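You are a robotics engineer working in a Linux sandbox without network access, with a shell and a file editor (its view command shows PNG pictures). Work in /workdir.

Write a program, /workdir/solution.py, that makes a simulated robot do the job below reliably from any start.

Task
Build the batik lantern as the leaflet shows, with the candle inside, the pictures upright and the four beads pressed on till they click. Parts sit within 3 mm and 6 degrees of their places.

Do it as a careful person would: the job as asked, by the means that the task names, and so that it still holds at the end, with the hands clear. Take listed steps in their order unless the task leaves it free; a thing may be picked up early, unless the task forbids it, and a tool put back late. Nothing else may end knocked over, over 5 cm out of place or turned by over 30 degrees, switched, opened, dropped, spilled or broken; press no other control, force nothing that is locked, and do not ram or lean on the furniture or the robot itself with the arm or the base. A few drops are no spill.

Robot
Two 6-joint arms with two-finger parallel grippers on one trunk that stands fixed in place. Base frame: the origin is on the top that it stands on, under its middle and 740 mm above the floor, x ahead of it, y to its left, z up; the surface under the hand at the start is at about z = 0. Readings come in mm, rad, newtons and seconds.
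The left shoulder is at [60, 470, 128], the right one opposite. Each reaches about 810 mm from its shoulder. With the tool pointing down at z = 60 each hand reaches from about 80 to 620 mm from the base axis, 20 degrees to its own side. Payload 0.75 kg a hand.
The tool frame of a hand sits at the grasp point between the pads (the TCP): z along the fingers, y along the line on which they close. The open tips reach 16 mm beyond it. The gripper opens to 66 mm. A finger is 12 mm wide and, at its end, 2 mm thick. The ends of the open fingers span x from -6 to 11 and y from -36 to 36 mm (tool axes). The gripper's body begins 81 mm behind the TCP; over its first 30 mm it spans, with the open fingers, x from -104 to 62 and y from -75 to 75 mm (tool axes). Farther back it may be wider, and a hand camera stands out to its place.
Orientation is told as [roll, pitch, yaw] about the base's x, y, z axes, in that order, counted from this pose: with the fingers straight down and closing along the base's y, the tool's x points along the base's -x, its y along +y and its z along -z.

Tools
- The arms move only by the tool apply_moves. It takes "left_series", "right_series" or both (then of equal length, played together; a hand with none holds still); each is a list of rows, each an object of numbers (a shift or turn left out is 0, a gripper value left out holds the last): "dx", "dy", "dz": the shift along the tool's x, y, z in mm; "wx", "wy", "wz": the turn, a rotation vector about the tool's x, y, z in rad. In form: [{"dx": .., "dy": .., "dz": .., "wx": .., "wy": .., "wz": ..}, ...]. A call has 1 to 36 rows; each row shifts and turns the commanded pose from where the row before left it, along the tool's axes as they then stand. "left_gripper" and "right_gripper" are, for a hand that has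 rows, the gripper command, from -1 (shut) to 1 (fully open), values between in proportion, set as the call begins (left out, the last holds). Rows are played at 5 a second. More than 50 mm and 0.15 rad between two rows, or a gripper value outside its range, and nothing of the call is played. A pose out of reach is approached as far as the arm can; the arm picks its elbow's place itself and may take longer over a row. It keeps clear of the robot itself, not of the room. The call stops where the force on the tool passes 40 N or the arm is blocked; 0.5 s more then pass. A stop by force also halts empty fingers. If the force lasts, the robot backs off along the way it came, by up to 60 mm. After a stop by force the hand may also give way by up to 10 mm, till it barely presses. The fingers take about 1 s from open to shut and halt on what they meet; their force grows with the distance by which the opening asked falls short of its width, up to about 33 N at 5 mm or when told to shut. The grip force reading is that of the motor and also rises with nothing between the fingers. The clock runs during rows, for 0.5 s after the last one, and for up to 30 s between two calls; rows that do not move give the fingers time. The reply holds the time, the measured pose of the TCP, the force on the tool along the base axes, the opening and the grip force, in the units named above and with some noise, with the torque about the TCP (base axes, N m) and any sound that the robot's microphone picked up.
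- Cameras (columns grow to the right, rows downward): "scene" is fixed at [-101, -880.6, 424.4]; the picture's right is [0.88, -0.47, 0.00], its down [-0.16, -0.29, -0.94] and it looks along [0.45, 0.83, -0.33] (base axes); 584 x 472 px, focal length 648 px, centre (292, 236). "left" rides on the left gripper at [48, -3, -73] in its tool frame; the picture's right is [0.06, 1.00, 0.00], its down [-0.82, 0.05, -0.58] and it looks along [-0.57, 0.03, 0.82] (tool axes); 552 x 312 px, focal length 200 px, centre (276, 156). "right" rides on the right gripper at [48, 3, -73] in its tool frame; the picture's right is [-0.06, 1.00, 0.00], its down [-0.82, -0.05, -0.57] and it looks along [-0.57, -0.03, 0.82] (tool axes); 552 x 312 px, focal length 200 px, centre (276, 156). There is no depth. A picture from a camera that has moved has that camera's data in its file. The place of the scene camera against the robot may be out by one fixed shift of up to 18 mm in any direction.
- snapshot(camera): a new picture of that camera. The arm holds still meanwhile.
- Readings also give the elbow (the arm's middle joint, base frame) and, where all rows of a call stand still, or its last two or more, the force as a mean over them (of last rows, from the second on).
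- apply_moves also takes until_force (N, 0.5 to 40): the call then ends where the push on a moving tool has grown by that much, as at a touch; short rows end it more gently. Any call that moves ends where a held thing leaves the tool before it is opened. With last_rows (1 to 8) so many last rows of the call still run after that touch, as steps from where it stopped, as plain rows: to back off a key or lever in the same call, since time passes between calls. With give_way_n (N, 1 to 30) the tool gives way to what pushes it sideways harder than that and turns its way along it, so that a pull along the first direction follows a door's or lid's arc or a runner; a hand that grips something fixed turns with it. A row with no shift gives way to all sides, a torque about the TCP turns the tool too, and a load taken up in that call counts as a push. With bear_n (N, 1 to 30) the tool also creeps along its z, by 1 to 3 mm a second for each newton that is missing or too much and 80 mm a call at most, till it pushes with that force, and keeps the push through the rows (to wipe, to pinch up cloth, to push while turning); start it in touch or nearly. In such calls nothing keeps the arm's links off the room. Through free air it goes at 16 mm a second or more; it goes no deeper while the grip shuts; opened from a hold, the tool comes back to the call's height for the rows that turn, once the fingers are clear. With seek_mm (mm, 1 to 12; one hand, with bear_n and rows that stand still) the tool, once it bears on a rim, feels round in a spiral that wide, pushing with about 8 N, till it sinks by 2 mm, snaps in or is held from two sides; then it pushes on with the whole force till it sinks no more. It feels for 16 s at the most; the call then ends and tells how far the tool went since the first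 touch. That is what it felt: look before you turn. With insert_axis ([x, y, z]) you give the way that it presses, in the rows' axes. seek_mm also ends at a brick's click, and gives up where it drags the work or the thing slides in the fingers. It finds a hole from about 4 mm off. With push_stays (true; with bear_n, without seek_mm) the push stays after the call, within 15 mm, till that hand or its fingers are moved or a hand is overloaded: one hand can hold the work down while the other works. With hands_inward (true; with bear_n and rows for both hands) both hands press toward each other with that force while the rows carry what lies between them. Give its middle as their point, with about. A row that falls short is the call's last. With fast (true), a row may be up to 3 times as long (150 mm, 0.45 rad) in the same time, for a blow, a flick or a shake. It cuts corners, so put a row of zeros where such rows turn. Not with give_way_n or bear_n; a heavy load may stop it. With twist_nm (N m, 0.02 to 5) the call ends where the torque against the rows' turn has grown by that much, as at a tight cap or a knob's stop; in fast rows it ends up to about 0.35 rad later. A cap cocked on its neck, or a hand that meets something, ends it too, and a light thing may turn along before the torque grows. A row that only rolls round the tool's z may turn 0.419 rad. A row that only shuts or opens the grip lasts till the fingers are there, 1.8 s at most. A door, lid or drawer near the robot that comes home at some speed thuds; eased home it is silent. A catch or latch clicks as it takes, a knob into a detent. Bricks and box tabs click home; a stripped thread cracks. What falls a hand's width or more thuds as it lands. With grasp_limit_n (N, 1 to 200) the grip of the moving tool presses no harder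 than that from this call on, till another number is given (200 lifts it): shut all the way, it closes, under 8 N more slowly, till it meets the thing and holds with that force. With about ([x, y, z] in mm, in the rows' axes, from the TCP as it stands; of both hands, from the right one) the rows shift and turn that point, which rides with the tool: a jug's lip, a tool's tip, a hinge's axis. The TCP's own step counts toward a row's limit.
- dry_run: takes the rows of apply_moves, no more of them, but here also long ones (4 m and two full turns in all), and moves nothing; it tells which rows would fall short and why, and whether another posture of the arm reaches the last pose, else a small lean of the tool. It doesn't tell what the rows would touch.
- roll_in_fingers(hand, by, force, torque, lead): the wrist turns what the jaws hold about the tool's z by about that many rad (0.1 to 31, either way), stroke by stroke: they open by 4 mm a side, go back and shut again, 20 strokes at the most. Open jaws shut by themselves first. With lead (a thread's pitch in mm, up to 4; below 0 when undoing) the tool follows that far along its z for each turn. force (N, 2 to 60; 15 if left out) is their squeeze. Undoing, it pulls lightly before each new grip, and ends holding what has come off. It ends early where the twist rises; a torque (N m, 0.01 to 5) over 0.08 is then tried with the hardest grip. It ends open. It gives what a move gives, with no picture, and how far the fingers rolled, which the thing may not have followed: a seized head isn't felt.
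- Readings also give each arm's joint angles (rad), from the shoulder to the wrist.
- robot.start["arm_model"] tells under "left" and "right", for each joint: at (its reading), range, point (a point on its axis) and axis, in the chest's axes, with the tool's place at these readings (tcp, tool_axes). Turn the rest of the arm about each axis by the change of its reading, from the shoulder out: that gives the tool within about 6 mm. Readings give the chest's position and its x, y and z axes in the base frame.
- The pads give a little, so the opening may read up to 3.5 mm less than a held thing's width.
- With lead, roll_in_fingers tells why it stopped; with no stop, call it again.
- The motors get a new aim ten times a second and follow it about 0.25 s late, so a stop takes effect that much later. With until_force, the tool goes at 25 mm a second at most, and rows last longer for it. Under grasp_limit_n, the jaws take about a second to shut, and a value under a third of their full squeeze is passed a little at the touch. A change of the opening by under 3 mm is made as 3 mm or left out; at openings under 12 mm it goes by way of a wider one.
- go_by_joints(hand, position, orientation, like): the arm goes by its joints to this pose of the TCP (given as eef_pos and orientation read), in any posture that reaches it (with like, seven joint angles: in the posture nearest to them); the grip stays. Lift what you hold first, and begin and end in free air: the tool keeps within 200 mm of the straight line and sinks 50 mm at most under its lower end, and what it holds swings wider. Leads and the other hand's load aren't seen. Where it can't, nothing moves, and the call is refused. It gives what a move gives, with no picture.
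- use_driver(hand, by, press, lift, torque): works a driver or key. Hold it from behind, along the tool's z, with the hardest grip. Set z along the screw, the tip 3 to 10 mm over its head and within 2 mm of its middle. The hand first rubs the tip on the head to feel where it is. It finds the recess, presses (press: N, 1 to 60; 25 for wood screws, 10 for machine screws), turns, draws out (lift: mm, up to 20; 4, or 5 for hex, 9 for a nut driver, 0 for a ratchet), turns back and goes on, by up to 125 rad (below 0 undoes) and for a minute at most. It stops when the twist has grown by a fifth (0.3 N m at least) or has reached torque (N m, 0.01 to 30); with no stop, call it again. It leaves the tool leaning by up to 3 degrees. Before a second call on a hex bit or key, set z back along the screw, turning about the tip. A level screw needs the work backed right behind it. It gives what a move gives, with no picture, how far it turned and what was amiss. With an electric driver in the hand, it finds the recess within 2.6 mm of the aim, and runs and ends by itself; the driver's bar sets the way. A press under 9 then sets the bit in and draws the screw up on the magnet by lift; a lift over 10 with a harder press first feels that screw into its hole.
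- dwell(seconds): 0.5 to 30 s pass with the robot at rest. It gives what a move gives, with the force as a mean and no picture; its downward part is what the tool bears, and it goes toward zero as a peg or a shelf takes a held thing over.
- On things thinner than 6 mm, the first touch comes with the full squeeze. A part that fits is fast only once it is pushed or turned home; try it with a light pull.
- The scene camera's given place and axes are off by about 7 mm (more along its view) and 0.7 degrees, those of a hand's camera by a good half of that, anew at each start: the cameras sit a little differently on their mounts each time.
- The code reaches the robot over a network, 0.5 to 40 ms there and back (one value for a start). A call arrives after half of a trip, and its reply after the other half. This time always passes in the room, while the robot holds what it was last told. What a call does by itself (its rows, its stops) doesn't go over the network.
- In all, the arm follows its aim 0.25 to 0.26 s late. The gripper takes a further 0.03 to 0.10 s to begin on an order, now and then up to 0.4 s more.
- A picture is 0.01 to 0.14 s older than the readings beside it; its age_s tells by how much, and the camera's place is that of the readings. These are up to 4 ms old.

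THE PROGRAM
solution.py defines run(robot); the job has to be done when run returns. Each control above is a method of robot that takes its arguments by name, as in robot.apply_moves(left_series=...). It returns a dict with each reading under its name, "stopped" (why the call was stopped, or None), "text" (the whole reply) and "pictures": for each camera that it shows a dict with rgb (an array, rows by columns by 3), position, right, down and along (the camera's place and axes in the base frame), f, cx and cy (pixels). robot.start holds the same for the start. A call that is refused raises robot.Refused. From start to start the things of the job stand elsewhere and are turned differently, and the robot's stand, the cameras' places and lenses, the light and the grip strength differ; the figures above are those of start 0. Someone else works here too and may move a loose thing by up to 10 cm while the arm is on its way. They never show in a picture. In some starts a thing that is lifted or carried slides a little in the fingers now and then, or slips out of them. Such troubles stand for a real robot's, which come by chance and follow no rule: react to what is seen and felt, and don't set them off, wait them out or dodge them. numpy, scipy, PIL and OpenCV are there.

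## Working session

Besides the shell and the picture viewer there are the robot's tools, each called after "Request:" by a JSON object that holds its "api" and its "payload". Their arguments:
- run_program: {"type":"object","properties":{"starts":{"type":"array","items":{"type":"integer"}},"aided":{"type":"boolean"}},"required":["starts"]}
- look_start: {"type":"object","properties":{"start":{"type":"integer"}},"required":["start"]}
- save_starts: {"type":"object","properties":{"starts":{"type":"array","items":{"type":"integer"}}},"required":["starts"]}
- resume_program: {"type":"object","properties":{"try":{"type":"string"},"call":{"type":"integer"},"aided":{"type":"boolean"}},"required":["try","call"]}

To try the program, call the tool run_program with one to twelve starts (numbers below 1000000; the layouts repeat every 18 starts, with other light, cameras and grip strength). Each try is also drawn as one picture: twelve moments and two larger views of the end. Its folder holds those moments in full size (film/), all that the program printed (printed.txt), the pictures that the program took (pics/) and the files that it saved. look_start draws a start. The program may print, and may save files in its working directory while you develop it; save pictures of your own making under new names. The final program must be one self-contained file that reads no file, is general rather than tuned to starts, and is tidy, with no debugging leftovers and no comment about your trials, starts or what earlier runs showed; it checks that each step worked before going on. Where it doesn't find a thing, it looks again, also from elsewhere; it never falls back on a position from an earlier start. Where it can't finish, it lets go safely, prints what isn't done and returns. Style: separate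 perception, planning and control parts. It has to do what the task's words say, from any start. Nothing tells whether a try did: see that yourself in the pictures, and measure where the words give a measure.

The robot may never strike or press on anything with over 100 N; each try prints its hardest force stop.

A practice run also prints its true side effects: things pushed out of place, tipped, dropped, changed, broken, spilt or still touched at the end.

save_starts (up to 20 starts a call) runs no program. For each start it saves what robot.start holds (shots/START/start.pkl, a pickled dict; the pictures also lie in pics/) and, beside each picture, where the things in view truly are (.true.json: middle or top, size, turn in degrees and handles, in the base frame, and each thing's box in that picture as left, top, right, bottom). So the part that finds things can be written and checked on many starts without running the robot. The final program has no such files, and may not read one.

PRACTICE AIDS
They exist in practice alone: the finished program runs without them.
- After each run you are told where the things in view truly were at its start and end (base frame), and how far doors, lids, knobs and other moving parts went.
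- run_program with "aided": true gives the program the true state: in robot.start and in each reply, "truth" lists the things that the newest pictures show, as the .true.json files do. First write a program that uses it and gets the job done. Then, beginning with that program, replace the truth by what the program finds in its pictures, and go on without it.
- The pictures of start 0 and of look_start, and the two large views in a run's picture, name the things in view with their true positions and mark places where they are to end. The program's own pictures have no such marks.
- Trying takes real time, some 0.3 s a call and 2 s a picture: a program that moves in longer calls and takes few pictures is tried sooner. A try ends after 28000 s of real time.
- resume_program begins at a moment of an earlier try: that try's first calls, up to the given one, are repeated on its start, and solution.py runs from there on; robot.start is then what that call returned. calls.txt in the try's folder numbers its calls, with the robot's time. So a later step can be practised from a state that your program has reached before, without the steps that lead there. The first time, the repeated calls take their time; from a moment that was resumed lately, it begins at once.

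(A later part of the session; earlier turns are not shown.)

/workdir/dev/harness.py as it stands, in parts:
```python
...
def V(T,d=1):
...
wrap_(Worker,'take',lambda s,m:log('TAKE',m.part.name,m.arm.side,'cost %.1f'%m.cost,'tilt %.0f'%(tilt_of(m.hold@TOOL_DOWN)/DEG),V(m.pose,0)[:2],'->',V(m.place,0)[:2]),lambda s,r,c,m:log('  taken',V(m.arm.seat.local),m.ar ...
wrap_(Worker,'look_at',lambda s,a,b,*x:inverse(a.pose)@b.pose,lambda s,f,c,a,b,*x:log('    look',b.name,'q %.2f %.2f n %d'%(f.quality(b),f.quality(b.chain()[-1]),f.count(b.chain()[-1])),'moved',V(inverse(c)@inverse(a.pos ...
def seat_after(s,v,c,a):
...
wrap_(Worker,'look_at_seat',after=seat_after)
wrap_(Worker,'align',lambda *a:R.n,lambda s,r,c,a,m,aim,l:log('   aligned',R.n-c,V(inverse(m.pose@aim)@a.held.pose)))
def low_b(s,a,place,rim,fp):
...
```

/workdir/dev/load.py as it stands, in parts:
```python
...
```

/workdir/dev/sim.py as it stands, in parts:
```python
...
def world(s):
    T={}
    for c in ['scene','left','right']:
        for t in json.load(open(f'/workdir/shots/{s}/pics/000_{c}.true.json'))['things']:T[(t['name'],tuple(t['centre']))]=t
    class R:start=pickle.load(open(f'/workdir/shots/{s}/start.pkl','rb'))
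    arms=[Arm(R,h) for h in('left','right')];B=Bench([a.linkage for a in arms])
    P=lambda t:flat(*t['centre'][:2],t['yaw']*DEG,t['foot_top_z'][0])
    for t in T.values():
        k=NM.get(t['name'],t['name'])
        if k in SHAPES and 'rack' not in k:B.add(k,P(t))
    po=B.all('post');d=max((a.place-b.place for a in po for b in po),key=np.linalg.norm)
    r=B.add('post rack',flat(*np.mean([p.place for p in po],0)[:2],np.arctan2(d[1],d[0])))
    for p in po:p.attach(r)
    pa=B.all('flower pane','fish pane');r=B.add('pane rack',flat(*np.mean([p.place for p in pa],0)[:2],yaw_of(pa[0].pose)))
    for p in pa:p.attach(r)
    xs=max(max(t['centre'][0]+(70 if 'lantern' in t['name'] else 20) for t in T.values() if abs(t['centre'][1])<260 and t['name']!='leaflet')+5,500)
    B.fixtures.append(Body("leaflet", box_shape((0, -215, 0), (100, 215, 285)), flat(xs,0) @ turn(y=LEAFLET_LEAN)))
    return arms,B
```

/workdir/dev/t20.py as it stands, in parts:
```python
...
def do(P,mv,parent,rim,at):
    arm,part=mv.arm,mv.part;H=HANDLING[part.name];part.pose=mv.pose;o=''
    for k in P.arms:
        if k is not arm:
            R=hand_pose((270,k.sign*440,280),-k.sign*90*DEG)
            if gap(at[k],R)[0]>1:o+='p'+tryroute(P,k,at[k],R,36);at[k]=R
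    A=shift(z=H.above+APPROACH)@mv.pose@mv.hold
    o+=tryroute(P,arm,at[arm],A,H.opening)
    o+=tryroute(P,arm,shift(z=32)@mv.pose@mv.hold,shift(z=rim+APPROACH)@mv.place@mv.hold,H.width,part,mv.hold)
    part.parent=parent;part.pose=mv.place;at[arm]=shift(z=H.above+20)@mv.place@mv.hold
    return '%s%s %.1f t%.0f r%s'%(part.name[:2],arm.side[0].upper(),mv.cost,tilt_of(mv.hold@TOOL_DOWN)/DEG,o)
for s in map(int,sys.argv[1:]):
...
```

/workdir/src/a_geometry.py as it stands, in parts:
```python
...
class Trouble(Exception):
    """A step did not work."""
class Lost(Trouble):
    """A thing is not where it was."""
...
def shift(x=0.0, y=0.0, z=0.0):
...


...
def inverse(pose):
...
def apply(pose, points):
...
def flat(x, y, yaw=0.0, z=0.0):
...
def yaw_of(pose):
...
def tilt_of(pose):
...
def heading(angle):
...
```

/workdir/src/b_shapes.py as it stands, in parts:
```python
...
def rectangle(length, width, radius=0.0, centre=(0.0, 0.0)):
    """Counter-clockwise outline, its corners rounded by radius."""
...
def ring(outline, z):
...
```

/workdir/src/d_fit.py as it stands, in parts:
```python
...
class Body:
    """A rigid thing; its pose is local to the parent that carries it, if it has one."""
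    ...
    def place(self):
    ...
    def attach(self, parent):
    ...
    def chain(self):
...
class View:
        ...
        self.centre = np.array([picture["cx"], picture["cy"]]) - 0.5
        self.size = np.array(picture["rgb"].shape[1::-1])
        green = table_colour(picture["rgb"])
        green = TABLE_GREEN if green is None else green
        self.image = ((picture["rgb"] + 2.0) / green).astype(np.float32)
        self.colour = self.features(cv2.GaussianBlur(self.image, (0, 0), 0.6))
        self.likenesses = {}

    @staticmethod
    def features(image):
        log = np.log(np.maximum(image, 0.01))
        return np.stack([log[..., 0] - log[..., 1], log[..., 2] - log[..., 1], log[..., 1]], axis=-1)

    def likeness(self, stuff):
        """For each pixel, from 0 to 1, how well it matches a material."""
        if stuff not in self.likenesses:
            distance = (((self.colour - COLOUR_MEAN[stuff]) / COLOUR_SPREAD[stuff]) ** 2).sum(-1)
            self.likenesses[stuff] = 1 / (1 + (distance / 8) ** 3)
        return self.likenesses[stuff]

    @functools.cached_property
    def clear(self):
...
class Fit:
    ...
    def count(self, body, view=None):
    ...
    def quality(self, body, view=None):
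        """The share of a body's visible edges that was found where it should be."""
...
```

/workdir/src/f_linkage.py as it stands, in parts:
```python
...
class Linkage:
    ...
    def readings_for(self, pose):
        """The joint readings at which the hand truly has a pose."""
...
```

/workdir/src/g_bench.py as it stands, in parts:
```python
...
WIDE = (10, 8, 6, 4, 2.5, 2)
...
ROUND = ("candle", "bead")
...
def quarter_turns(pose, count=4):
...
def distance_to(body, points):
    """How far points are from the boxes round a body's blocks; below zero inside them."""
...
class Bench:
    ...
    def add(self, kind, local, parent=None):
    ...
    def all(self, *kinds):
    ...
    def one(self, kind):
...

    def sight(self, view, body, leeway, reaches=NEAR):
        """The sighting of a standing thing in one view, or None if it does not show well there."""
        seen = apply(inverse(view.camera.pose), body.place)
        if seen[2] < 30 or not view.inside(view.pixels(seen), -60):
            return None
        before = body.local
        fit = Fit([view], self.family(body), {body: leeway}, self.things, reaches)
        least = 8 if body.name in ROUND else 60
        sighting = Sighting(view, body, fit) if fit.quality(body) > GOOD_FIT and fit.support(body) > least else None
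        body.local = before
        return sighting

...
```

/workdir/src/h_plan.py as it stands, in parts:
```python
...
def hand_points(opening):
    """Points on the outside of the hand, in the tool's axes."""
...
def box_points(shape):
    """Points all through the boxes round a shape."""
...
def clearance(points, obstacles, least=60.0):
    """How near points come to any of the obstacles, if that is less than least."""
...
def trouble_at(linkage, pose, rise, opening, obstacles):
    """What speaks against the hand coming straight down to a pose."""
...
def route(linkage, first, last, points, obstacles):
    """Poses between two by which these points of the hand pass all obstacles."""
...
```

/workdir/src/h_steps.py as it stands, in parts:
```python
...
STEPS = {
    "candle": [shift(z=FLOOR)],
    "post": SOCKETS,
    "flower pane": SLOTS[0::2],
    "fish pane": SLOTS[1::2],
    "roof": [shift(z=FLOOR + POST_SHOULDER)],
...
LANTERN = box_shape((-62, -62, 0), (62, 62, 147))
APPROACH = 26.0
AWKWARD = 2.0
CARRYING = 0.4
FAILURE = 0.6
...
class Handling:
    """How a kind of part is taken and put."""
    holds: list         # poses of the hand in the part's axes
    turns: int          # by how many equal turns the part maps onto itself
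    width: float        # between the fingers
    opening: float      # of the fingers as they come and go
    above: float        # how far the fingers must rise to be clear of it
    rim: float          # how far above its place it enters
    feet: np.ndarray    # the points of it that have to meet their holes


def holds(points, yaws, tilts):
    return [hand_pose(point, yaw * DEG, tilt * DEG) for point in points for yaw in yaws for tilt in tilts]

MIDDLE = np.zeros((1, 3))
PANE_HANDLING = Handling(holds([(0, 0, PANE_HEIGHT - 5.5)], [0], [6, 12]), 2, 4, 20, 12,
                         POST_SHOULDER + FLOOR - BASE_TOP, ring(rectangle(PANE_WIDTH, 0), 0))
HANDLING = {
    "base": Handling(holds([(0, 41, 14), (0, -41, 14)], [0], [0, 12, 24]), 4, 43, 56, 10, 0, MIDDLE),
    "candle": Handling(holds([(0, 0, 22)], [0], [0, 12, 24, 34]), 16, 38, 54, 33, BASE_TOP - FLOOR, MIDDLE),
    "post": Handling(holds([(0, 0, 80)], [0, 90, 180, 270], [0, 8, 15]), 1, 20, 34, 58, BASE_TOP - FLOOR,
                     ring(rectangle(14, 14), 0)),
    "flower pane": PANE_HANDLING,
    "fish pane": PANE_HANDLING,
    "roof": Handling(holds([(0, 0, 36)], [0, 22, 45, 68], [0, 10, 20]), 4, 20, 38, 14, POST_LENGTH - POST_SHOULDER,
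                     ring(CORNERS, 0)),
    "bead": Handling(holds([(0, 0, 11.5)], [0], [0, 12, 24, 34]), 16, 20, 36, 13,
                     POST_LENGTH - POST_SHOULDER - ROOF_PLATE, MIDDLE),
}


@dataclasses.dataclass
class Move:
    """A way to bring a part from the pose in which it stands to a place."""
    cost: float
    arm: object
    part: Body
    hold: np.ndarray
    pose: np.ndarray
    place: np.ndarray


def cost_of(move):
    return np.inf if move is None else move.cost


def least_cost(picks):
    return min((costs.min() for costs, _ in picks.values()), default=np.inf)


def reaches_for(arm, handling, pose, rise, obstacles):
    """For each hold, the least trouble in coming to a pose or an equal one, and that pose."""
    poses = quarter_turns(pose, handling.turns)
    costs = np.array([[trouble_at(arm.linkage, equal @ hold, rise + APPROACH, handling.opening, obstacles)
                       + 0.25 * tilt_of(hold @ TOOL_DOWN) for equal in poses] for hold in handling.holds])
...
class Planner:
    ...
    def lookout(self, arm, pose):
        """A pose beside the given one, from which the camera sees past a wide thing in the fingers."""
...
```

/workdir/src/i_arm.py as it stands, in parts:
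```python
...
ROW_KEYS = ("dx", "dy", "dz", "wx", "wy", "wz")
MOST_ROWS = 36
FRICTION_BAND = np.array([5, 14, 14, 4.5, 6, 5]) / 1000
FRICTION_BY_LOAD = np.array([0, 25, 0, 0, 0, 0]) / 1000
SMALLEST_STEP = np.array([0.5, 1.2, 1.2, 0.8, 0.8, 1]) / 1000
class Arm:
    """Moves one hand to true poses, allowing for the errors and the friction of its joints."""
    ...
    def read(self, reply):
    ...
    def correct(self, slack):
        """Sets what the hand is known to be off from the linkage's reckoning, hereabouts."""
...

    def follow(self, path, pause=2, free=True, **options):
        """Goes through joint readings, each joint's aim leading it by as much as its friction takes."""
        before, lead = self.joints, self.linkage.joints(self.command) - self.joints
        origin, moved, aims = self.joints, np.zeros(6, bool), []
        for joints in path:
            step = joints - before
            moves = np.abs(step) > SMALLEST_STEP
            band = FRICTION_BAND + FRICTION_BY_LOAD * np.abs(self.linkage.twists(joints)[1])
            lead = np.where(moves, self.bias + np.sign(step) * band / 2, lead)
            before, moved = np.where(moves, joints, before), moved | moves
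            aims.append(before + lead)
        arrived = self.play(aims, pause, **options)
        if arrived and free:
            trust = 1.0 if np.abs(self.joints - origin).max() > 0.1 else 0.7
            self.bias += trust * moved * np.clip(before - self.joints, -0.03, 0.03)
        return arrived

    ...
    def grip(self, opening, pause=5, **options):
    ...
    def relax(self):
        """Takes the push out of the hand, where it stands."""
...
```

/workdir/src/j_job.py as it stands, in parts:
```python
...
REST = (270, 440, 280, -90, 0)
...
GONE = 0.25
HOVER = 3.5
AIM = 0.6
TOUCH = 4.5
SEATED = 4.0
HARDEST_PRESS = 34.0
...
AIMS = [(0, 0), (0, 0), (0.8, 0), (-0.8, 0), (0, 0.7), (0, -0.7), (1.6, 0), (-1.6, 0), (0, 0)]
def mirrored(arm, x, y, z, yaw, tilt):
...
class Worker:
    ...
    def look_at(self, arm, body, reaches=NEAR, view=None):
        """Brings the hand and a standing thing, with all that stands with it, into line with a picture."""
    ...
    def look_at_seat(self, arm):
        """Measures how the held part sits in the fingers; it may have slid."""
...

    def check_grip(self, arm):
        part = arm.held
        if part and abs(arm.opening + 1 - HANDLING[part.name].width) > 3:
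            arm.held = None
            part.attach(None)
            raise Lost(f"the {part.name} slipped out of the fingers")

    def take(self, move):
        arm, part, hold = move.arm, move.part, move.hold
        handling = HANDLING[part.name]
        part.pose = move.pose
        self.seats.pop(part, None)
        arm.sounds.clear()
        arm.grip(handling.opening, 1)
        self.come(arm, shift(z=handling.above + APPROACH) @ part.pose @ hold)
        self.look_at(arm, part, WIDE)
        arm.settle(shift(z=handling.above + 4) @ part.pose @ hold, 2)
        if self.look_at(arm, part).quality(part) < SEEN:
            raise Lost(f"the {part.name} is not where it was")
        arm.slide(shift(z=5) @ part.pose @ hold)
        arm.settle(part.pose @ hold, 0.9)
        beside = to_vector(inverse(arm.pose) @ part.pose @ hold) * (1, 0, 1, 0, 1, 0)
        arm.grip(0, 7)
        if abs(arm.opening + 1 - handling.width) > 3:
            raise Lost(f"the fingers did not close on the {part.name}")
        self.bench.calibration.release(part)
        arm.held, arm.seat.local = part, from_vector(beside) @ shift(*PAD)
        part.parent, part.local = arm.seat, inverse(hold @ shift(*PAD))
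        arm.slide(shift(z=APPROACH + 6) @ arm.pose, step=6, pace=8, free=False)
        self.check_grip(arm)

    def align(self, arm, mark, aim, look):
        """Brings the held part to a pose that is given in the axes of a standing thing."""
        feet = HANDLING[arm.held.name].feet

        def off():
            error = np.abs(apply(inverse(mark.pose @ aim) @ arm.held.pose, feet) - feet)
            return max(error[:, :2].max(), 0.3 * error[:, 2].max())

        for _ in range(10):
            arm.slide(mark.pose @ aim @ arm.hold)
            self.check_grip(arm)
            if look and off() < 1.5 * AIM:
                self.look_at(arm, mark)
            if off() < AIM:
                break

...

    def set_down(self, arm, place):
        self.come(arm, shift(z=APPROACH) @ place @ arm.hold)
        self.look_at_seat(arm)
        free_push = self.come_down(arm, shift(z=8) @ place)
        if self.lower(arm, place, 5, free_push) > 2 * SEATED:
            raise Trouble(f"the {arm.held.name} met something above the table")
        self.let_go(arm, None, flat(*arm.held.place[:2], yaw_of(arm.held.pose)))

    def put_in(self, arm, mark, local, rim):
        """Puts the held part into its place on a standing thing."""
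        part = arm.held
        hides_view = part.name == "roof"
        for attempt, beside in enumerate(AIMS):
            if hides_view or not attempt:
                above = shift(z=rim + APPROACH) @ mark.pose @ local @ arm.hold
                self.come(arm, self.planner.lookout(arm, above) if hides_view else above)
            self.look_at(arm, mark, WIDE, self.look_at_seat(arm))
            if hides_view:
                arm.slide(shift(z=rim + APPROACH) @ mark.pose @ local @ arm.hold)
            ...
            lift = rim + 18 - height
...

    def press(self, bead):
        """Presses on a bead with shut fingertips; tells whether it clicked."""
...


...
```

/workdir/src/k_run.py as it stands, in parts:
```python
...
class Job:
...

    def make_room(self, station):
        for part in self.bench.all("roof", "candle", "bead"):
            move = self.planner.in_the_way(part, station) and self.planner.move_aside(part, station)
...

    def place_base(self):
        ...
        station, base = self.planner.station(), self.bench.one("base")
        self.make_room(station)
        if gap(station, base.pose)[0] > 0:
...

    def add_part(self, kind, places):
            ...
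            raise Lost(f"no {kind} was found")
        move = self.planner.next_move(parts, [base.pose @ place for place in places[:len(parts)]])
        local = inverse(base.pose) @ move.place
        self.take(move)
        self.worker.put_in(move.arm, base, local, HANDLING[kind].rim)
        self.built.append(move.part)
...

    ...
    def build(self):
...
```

```bash
cd /workdir; cat > /tmp/ed.py <<'EOF'
def sub(f,a,b):
    s=open('/workdir/src/'+f).read();assert s.count(a)==1,(f,s.count(a),a);open('/workdir/src/'+f,'w').write(s.replace(a,b))
def between(f,a,b,new):
    """replaces from the start of a up to the start of b (None: the end)"""
    s=open('/workdir/src/'+f).read();assert s.count(a)==1,(f,s.count(a),a);i=s.index(a);j=len(s) if b is None else s.index(b,i+len(a))
    open('/workdir/src/'+f,'w').write(s[:i]+new+s[j:])
EOF
cp /tmp/ed.py dev/ed.py; cd dev; python - <<'EOF'
from ed import *
sub('h_steps.py','''    feet: np.ndarray    # the points of it that have to meet their holes
''','''    feet: np.ndarray    # the points of it that have to meet their holes
    pins: float = 0.0   # how much higher than that it has to pass between pins
    steep: list = ()    # holds that serve only to fetch it out of a corner
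''')
between('h_steps.py','MIDDLE = np.zeros','    def press(','''MIDDLE = np.zeros((1, 3))
PIN = POST_LENGTH - POST_SHOULDER
PANE_HANDLING = Handling(holds([(0, 0, PANE_HEIGHT - 5.5)], [0], [6, 12]), 2, 4, 20, 12,
                         POST_SHOULDER + FLOOR - BASE_TOP, ring(rectangle(PANE_WIDTH, 0), 0), pins=PIN)
HANDLING = {
    "base": Handling(holds([(0, 41, 14), (0, -41, 14)], [0], [0, 12, 24]), 4, 43, 56, 10, 0, MIDDLE),
    "candle": Handling(holds([(0, 0, 22)], [0], [0, 12, 24, 34]), 16, 38, 54, 33, BASE_TOP - FLOOR, MIDDLE,
                       steep=holds([(0, 0, 19)], [0], [44, 52])),
    "post": Handling(holds([(0, 0, 80)], [0, 90, 180, 270], [0, 8, 15]), 1, 20, 34, 58, BASE_TOP - FLOOR,
                     ring(rectangle(14, 14), 0)),
    "flower pane": PANE_HANDLING,
    "fish pane": PANE_HANDLING,
    "roof": Handling(holds([(0, 0, 36)], [0, 22, 45, 68], [0, 10, 20]), 4, 20, 38, 14, PIN, ring(CORNERS, 0),
                     steep=holds([(0, 0, 36)], [0, 22, 45, 68], [32])),
    "bead": Handling(holds([(0, 0, 11.5)], [0], [0, 12, 24, 34]), 16, 20, 36, 13, PIN - ROOF_PLATE, MIDDLE,
                     steep=holds([(0, 0, 11.5)], [0], [44, 52])),
}


@dataclasses.dataclass
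class Move:
    """A way to bring a part from the pose in which it stands to a place; false if there is none."""
    cost: float = np.inf
    arm: object = None
    part: Body = None
    hold: np.ndarray = None
    pose: np.ndarray = None
    place: np.ndarray = None

    def __bool__(self):
        return bool(self.cost < np.inf)


def best_of(moves):
    return min(moves, key=lambda move: move.cost, default=Move())


def reach_for(arm, handling, hold, pose, rise, obstacles):
    """The least trouble in coming down with a hold to a pose or an equal one, and that pose."""
    poses = quarter_turns(pose, handling.turns)
    costs = [trouble_at(arm.linkage, equal @ hold, rise + APPROACH, handling.opening, obstacles) for equal in poses]
    return min(costs) + 0.25 * tilt_of(hold @ TOOL_DOWN), poses[int(np.argmin(costs))]


def moves_to(place, picks, obstacles):
    """For each part's picks, the best move to a place."""
    puts = {}

    def finish(pick):
        handling, way = HANDLING[pick.part.name], (pick.arm, id(pick.hold))
        if way not in puts:
            puts[way] = reach_for(pick.arm, handling, pick.hold, place, handling.rim + handling.pins, obstacles)
        return dataclasses.replace(pick, cost=pick.cost + puts[way][0], place=puts[way][1])

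    return [best_of(map(finish, ways)) for ways in picks]


def pair_up(places, picks, obstacles):
    """Gives places to parts so that all the moves cost least; the moves come in the places' order."""
    table = [moves_to(place, picks, obstacles) for place in places]
    costs = np.minimum([[move.cost for move in row] for row in table], 1e3)
    return [table[place][part] for place, part in zip(*linear_sum_assignment(costs))]


class Planner:
    def __init__(self, arms, bench):
        self.arms, self.bench = arms, bench
        self.failures = []

    def obstacles(self, *spared):
        return [body for body in self.bench.things + self.bench.fixtures if not set(body.chain()) & set(spared)]

    def picks(self, part, more=(), steep=False):
        """The ways in which the arms can take a part, as moves that have no place yet."""
        handling, obstacles, picks = HANDLING[part.name], [*self.obstacles(part), *more], []
        for arm, hold in itertools.product(self.arms, [*handling.holds, *handling.steep * steep]):
            cost, pose = reach_for(arm, handling, hold, part.pose, handling.above, obstacles)
            cost += FAILURE * sum(move.part is part and move.arm is arm and move.hold is hold for move in self.failures)
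            picks.append(Move(cost, arm, part, hold, pose))
        return list(filter(None, picks))

    def next_move(self, parts, places):
        """The move to the first of these places, chosen so that the other parts can follow."""
        move = pair_up(places, [self.picks(part) for part in parts], self.obstacles(*parts))[0]
        if not move:
            raise Trouble(f"no hand can bring the {parts[0].name} to its place")
        return move

    def station(self):
        """The place for the base at which both racks' parts are most easily put in."""
        base = self.bench.one("base")
        loose = [part for part in self.bench.all("roof", *ROUND) if self.picks(part, steep=True)]
        fixed = self.obstacles(base, *loose)
        picks = {kind: [self.picks(part) for part in self.bench.all(kind)] for kind in ("flower pane", "fish pane", "post")}
        floors = {kind: sum(best_of(ways).cost + 0.15 for ways in picks[kind]) for kind in picks}
        carry = [self.picks(base)]
        middle = np.mean([arm.linkage.shoulder for arm in self.arms], axis=0)
        grid = itertools.product((140, 125, 155, 110, 170, 95, 190), (-35, -22, -48, -10, -62, 5), range(0, 90, 15))
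        best, least = None, np.inf
        for pose in [flat(middle[0] + x, middle[1] + y, yaw * DEG) for x, y, yaw in grid] + [None]:
            cost = sum(floors.values()) + CARRYING * (pose is not None)
            station = base.pose if pose is None else pose
            room = clearance(apply(station, box_points(LANTERN)), fixed)
            cost += 10 / room if room > 8 else np.inf
            cost += CARRYING / 2 * sum(distance_to(Body("lantern", LANTERN, station), part.place) < 70 for part in loose)
            for kind in picks:
                if cost < least and picks[kind]:
                    moves = pair_up([station @ place for place in STEPS[kind]], picks[kind], fixed)
                    cost += sum(move.cost for move in moves) - floors[kind]
            if cost < least and (pose is None or moves_to(station, carry, fixed)[0]):
                best, least = station, cost
        if best is None:
            raise Trouble("there is no place at which both hands can work on the lantern")
        return best

    def in_the_way(self, part, station):
        """Whether a loose part lies where the lantern will stand, or is hard to take when its turn comes."""
        lantern = Body("lantern", LANTERN, station)
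        if clearance(apply(part.pose, box_points(part.shape)), [lantern]) < 14:
            return True
        return best_of(self.picks(part, [] if part.name == "candle" else [lantern])).cost > AWKWARD

    def move_aside(self, part, station):
        """The move that brings a part to a free spot near by."""
        lantern = Body("lantern", LANTERN, station)
        obstacles, picks = [*self.obstacles(part), lantern], self.picks(part, steep=True)
        picks = [pick for pick in picks if pick.cost < best_of(picks).cost + 1]
        spots = [flat(x, y, yaw_of(part.pose)) for x in range(150, 460, 25) for y in range(-375, 376, 25)]
        best = Move()
        for spot in sorted(spots, key=lambda spot: gap(spot, part.pose)[0]) if picks else []:
            if clearance(apply(spot, box_points(part.shape)), obstacles) > 22 and distance_to(lantern, spot[:3, 3]) > 100:
                best = best_of([best, *moves_to(spot, [picks], obstacles)])
                if best.cost < best_of(picks).cost + 0.55:
                    break
        return best

''')
# control
sub('i_arm.py','def follow(self, path, pause=2, free=True, **options):\n        """Goes through joint readings, each joint\'s aim leading it by as much as its friction takes."""','def follow(self, path, pause=2, free_below=np.inf, **options):\n        """Goes through joint readings, each joint\'s aim leading it by as much as its friction takes.\n\n        Where it ends with less than a given push, the hand is free and what it misses is allowed for from then on.\n        """')
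sub('i_arm.py','if arrived and free:','if arrived and self.push < free_below:')
for f in ('j_job.py','k_run.py'):
    s=open('../src/'+f).read();open('../src/'+f,'w').write(s.replace('free=False','free_below=TOUCHING'))
sub('i_arm.py','MOST_ROWS = 36\n','MOST_ROWS = 36\nTOUCHING = -np.inf\n')
between('j_job.py','    def check_grip(','    def take(','''    def check_grip(self, arm):
        part = arm.held
        if part and abs(arm.opening + 1 - HANDLING[part.name].width) > 3:
            arm.held = None
            self.bench.drop(part)
            raise Lost(f"the {part.name} slipped out of the fingers")

''')
sub('g_bench.py','''    def sight(self''','''    @staticmethod
    def drop(body):
        """The body is taken to stand on the table, under where it was."""
        body.parent, body.local = None, flat(*body.place[:2], yaw_of(body.pose))

    def sight(self''')
between('j_job.py','    def align(','    def set_down(','''    def align(self, arm, mark, aim, tolerance, look=False):
        """Brings the held part to a pose given in the axes of a standing thing; false if it shifts in the fingers."""
        part, hold = arm.held, arm.hold
        feet = HANDLING[part.name].feet

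        def off():
            error = np.abs(apply(inverse(mark.pose @ aim) @ part.pose, feet) - feet)
            return max(error[:, :2].max(), 0.3 * error[:, 2].max())

        for _ in range(10):
            arm.slide(mark.pose @ aim @ arm.hold)
            self.check_grip(arm)
            if look and off() < 1.5 * tolerance:
                self.look_at(arm, mark, view=None if part.name in ROUND else self.look_at_seat(arm))
                if np.abs(apply(hold @ inverse(arm.hold), feet) - feet)[:, :2].max() > SHIFTED:
                    return False
            if off() < tolerance:
                break
        return True

    def lower(self, arm, place, rim, free_push):
        """Goes straight down till the held part meets something; gives its height over the place."""
        start, depth = arm.pose, 0.0
        height = arm.held.place[2] - place[2, 3]
        while height > -6 and depth < rim + 45:
            lag = arm.pose[2, 3] + depth - start[2, 3]
            depth += 2 if lag > 1.5 else 6 if height > rim - 5 else np.clip(height - 2, 3, 14)
            guided = lag <= 1.5 and 16 < height < rim - 5
            arrived = arm.slide(shift(z=-depth) @ start, free_below=free_push + 1 if guided else TOUCHING)
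            self.check_grip(arm)
            height = arm.held.place[2] - place[2, 3]
            if not arrived or arm.push > free_push + TOUCH:
                break
        return height

    def come_down(self, arm, pose):
        """Sinks through free air; gives the push that the joints' friction feigns on the way down."""
        arm.slide(pose @ arm.hold, free_below=FREE_PUSH[1] + 1)
        self.check_grip(arm)
        return np.clip(arm.push, *FREE_PUSH)

    def let_go(self, arm, parent, local):
        part, handling = arm.held, HANDLING[arm.held.name]
        arm.relax()
        arm.grip(handling.opening)
        arm.held, part.parent, part.local = None, parent, local
        if parent:
            self.seats[part] = local
        arm.slide(shift(z=handling.above + 20) @ arm.pose, free_below=TOUCHING)
        if self.look_at(arm, part, WIDE).quality(part) < GONE:
            self.bench.drop(part)
            raise Lost(f"the {part.name} did not stay where it was put")

''')
between('j_job.py','    def put_in(','    def press(','''    def put_in(self, arm, mark, local, rim, pins=0.0):
        """Puts the held part into its place on a standing thing."""
        part = arm.held
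        hides_view = part.name == "roof"
        for attempt, beside in enumerate(AIMS):
            if hides_view or not attempt:
                above = shift(z=rim + pins + APPROACH) @ mark.pose @ local @ arm.hold
                self.come(arm, self.planner.lookout(arm, above) if hides_view else above)
            self.look_at(arm, mark, WIDE, self.look_at_seat(arm))
            if hides_view:
                arm.slide(shift(z=rim + APPROACH) @ mark.pose @ local @ arm.hold)
            aim = local @ shift(*(arm.hold[:3, :2] @ beside) * (1, 1, 0))
            self.align(arm, mark, shift(z=rim + max(pins + 10, 18)) @ aim, 0.9 if pins else 2)
            free_push = self.come_down(arm, shift(z=rim + 8) @ mark.pose @ aim)
            height = rim
            if self.align(arm, mark, shift(z=rim + HOVER) @ aim, AIM, not hides_view):
                height = self.lower(arm, mark.pose @ local, rim, free_push)
            if height < SEATED + 1.5 * (part.name == "bead"):
                return self.let_go(arm, mark, local)
            if part.name == "bead":
                arm.seat.pose = shift(z=np.clip(rim - height, -4, 4)) @ arm.seat.pose
            arm.slide(shift(z=rim + pins + 20 - height) @ arm.pose, step=8, free_below=TOUCHING)
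            self.check_grip(arm)
        raise Trouble(f"the {part.name} did not go into its place")

''')
sub('j_job.py','TOUCH = 4.5\n','SHIFTED = 3.0\nFREE_PUSH = (2.5, 5.0)\nTOUCH = 4.5\n')
sub('k_run.py','''    def make_room(self, station):
        for part in self.bench.all("roof", "candle", "bead"):''','''    def make_room(self, station, parts):
        for part in parts:''')
sub('k_run.py','self.make_room(station)','self.make_room(station, self.bench.all("roof", *ROUND))')
sub('k_run.py','''        move = self.planner.next_move(parts, [base''','''        if kind in ("roof", *ROUND):
            self.make_room(base.pose, parts)
        move = self.planner.next_move(parts, [base''')
sub('k_run.py','HANDLING[kind].rim)','HANDLING[kind].rim, HANDLING[kind].pins)')
EOF
sed -i "s/lambda s,r,c,a,m,aim,l:log('   aligned',R.n-c,/lambda s,r,c,a,m,aim,*l:len(l)>1 and log('   aligned',r,R.n-c,/; s/lambda s,a,b,\*x:inverse(a.pose)@b.pose,lambda s,f,c,a,b,\*x:/lambda s,a,b,*x,**k:inverse(a.pose)@b.pose,lambda s,f,c,a,b,*x,**k:/" harness.py
cat > t27.py <<'EOF'
"""the real Job with kinematic stand-ins for the hands; args: seed starts"""
from sim import *
import load
class Fake:
    def __init__(s,arms,B,rng):
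        s.arms,s.bench,s.planner,s.rng=arms,B,Planner(arms,B),rng;s.o=[];s.moved=set()
        for a in arms:s.at(a,mirrored(a,*REST))
    def at(s,a,p):a.joints=a.linkage.readings_for(p);a.correct(np.eye(4))
    def travel(s,arm,goal,pause=0):
        points=hand_points(round(arm.opening))
        if arm.held:points=np.vstack([points,apply(inverse(arm.hold),box_points(arm.held.shape))])
        try:route(arm.linkage,arm.pose,goal,points,s.planner.obstacles(arm.held))
        except Trouble:
            s.o.append('NOWAY %s %s'%(V(arm.pose)[:3],V(goal)[:3]));raise
        s.at(arm,goal)
    park,come=Worker.park,Worker.come
    def survey(s,f):pass
    def take(s,m):
        a,p,H=m.arm,m.part,HANDLING[m.part.name];p.pose=m.pose;a.opening=H.opening
        s.come(a,shift(z=H.above+APPROACH)@p.pose@m.hold)
        if s.rng and p.parent is None and p not in s.moved and p.name!='base':
            s.moved.add(p);old=p.local
            for _ in range(50):
                p.local=shift(*s.rng.uniform(40,100)*heading(s.rng.uniform(0,7)))@old
                if clearance(apply(p.pose,box_points(p.shape)),s.planner.obstacles(p))>15 and p.place[0]>20:s.o.append('MOVED %s'%V(p.pose)[:2]);raise Lost('moved')
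            p.local=old
        s.at(a,p.pose@m.hold);a.held=p;p.attach(a.seat);a.opening=H.width;s.at(a,shift(z=32)@a.pose)
        s.o.append('%s%s %.1f t%.0f'%(p.name[:2],a.side[0].upper(),m.cost,tilt_of(m.hold@TOOL_DOWN)/DEG))
    def put(s,a,parent,local,rise):
        p=a.held;H=HANDLING[p.name];place=local if parent is None else parent.pose@local;hold=a.hold
        if p.name=='roof' and parent:s.come(a,s.planner.lookout(a,shift(z=rise+APPROACH)@place@hold))
        else:s.come(a,shift(z=rise+APPROACH)@place@hold)
        p.parent,p.local,a.held,a.opening=parent,local,None,H.opening;s.at(a,shift(z=H.above+20)@place@hold)
    def set_down(s,a,place):s.put(a,None,place,0);s.o[-1]+='>%s'%V(place)[:2]
    def put_in(s,a,mark,local,rim,pins=0):s.put(a,mark,local,rim+pins)
    def press(s,b):
        a,hold=s.planner.press(b,18);s.come(a,shift(z=16)@b.pose@hold);return True
Arm.relax=Arm.grip=lambda *a,**k:0
def slide(a,p,**k):a.joints=a.linkage.readings_for(p);a.correct(np.eye(4))
Arm.slide=slide
load.print=lambda *a:W.o.append(str(a[0])) if 'moved' not in a[0] else 0
seed=int(sys.argv[1])
for s in map(int,sys.argv[2:]):
    arms,B=world(s);t=time.time();W=Fake(arms,B,seed and np.random.default_rng(seed*100+s));load.Worker=lambda r:W
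    J=Job(None)
    try:J.build()
    except Trouble as e:W.o.append('STOP '+str(e))
    bad=[o for o in W.o if o[:2] in('NO','ST','Tr') or o[2] in 'LR' and float(o.split()[1])>1.6]
    print(s,'%ds'%(time.time()-t),V(B.one('base').pose)[[0,1,5]],len(W.o),' | '.join(W.o if any(o[:2]=='ST' for o in W.o) else bad),flush=True)
EOF
export OMP_NUM_THREADS=1 OPENBLAS_NUM_THREADS=1; python t27.py 0 0 1 2 3 4 5 6 7 8 > /tmp/a.txt 2>&1 & python t27.py 0 9 10 11 12 13 14 15 16 17 > /tmp/b.txt 2>&1; wait; cat /tmp/a.txt /tmp/b.txt
```

```text
0 34s [185. -22. -60.] 16 
1 36s [170. -48. -45.] 15 
2 17s [170. -48. -45.] 6 baR 0.3 t0>[170. -48.] | Trouble: no candle was found. | Trouble: no candle was found. | Trouble: no candle was found. | Trouble: no candle was found. | STOP no candle was found
3 34s [170. -48. -45.] 15 
4 35s [185. -22. -60.] 15 
5 15s [155. -48. -30.] 19 baL 0.4 t12>[155. -48.] | caR 1.5 t0 | poL 0.4 t0 | poL 0.5 t15 | poL 0.4 t0 | poL 0.3 t0 | flR 0.4 t6 | flR 0.5 t12 | fiR 0.4 t6 | fiR 0.4 t6 | roL 0.4 t10 | beL 1.1 t12 | beL 1.4 t24 | beL 1.0 t0 | Trouble: no bead was found. | Trouble: no bead was found. | Trouble: no bead was found. | Trouble: no bead was found. | STOP no bead was found
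6 35s [155. -48. -30.] 16 
7 40s [185. -22. -60.] 18 beL 2.9 t34>[450. 200.]
8 27s [185. -22. -60.] 20 beR 0.6 t0>[ 200. -200.] | baR 0.3 t0>[185. -22.] | caL 1.4 t0 | poL 0.3 t0 | poL 0.5 t8 | poL 0.4 t0 | poL 0.3 t0 | flR 0.5 t6 | flR 0.6 t12 | fiR 0.5 t6 | fiR 0.5 t12 | roR 0.3 t0 | beL 0.9 t0 | beR 0.9 t0 | beL 1.1 t12 | Trouble: no bead was found. | Trouble: no bead was found. | Trouble: no bead was found. | Trouble: no bead was found. | STOP no bead was found
9 17s [185. -22. -60.] 6 baL 0.3 t0>[185. -22.] | Trouble: no candle was found. | Trouble: no candle was found. | Trouble: no candle was found. | Trouble: no candle was found. | STOP no candle was found
10 32s [185. -22. -60.] 15 
11 35s [170. -35.  30.] 16 caL 2.3 t24
12 34s [183. -56. -57.] 14 
13 35s [185. -22. -60.] 15 
14 30s [185. -22. -60.] 19 baR 0.4 t0>[185. -22.] | caL 1.7 t24 | poL 0.3 t0 | poL 0.5 t8 | poL 0.4 t0 | poL 0.3 t0 | flR 0.4 t6 | flR 0.5 t12 | fiR 0.4 t6 | fiR 0.5 t12 | roR 0.3 t0 | beL 1.2 t0 | beL 1.1 t12 | beL 1.1 t12 | Trouble: no bead was found. | Trouble: no bead was found. | Trouble: no bead was found. | Trouble: no bead was found. | STOP no bead was found
15 30s [200. -22. -60.] 21 roR 0.3 t0>[ 150. -225.] | beL 0.9 t34>[150. 150.] | baL 0.3 t0>[200. -22.] | caL 1.1 t0 | poL 0.3 t0 | poL 0.6 t8 | poL 0.4 t0 | poL 0.3 t0 | flR 0.5 t6 | flR 0.6 t12 | fiR 0.5 t6 | fiR 0.6 t12 | roR 0.3 t0 | beL 0.9 t0 | beL 1.6 t34 | beL 1.2 t12 | Trouble: no bead was found. | Trouble: no bead was found. | Trouble: no bead was found. | Trouble: no bead was found. | STOP no bead was found
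16 32s [185. -22. -60.] 16 
17 31s [170. -35. -60.] 16 
```

```bash
cd /workdir/dev; ls /tmp/ed.py ed.py t27.py; python - <<'EOF'
from ed import *
sub('h_steps.py','(140, 125, 155, 110, 170, 95, 190)','(140, 125, 155, 170, 190, 115)')
s=open('sim.py').read()
if 'fill up' not in s:
    s=s.replace("    return arms,B","""    for k,n in(('candle',1),('bead',4)):  # fill up what the start pictures miss
        rng=np.random.default_rng(s)
        while len(B.all(k))<n:
            p=flat(rng.uniform(30,450),rng.uniform(-100,400))
            if clearance(apply(p,box_points(SHAPES[k])),B.things+B.fixtures)>25:B.add(k,p)
    return arms,B""");open('sim.py','w').write(s)
EOF
export OMP_NUM_THREADS=1 OPENBLAS_NUM_THREADS=1; python t27.py 1 0 1 2 3 4 5 6 7 8 > /tmp/a.txt 2>&1 & python t27.py 1 9 10 11 12 13 14 15 16 17 > /tmp/b.txt 2>&1; wait; cat /tmp/a.txt /tmp/b.txt | cut -c1-900
```

```text
/tmp/ed.py
ed.py
t27.py
0 60s [185. -22. -60.] 23 
1 60s [185. -22. -60.] 21 
2 42s [175. -48. -45.] 21 
3 43s [175. -48. -45.] 21 
4 37s [185. -22. -60.] 21 
5 29s [175. -22. -45.] 21 
6 60s [185. -22. -60.] 22 
7 92s [185. -22. -60.] 23 
8 49s [185. -22. -60.] 21 
9 45s [185. -22. -60.] 21 
10 44s [185. -22. -60.] 21 
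11 107s [175. -35.  30.] 23 NOWAY [270. 436. 292.] [205.  57.  63.] | Trouble: there is no free way for the arm.
12 41s [183. -56. -57.] 20 
13 42s [175. -22. -60.] 21 
14 45s [185. -22. -60.] 21 caR 1.7 t24
15 74s [185. -22. -60.] 22 
16 60s [185. -22. -60.] 22 
17 55s [175. -35.  15.] 22 
```

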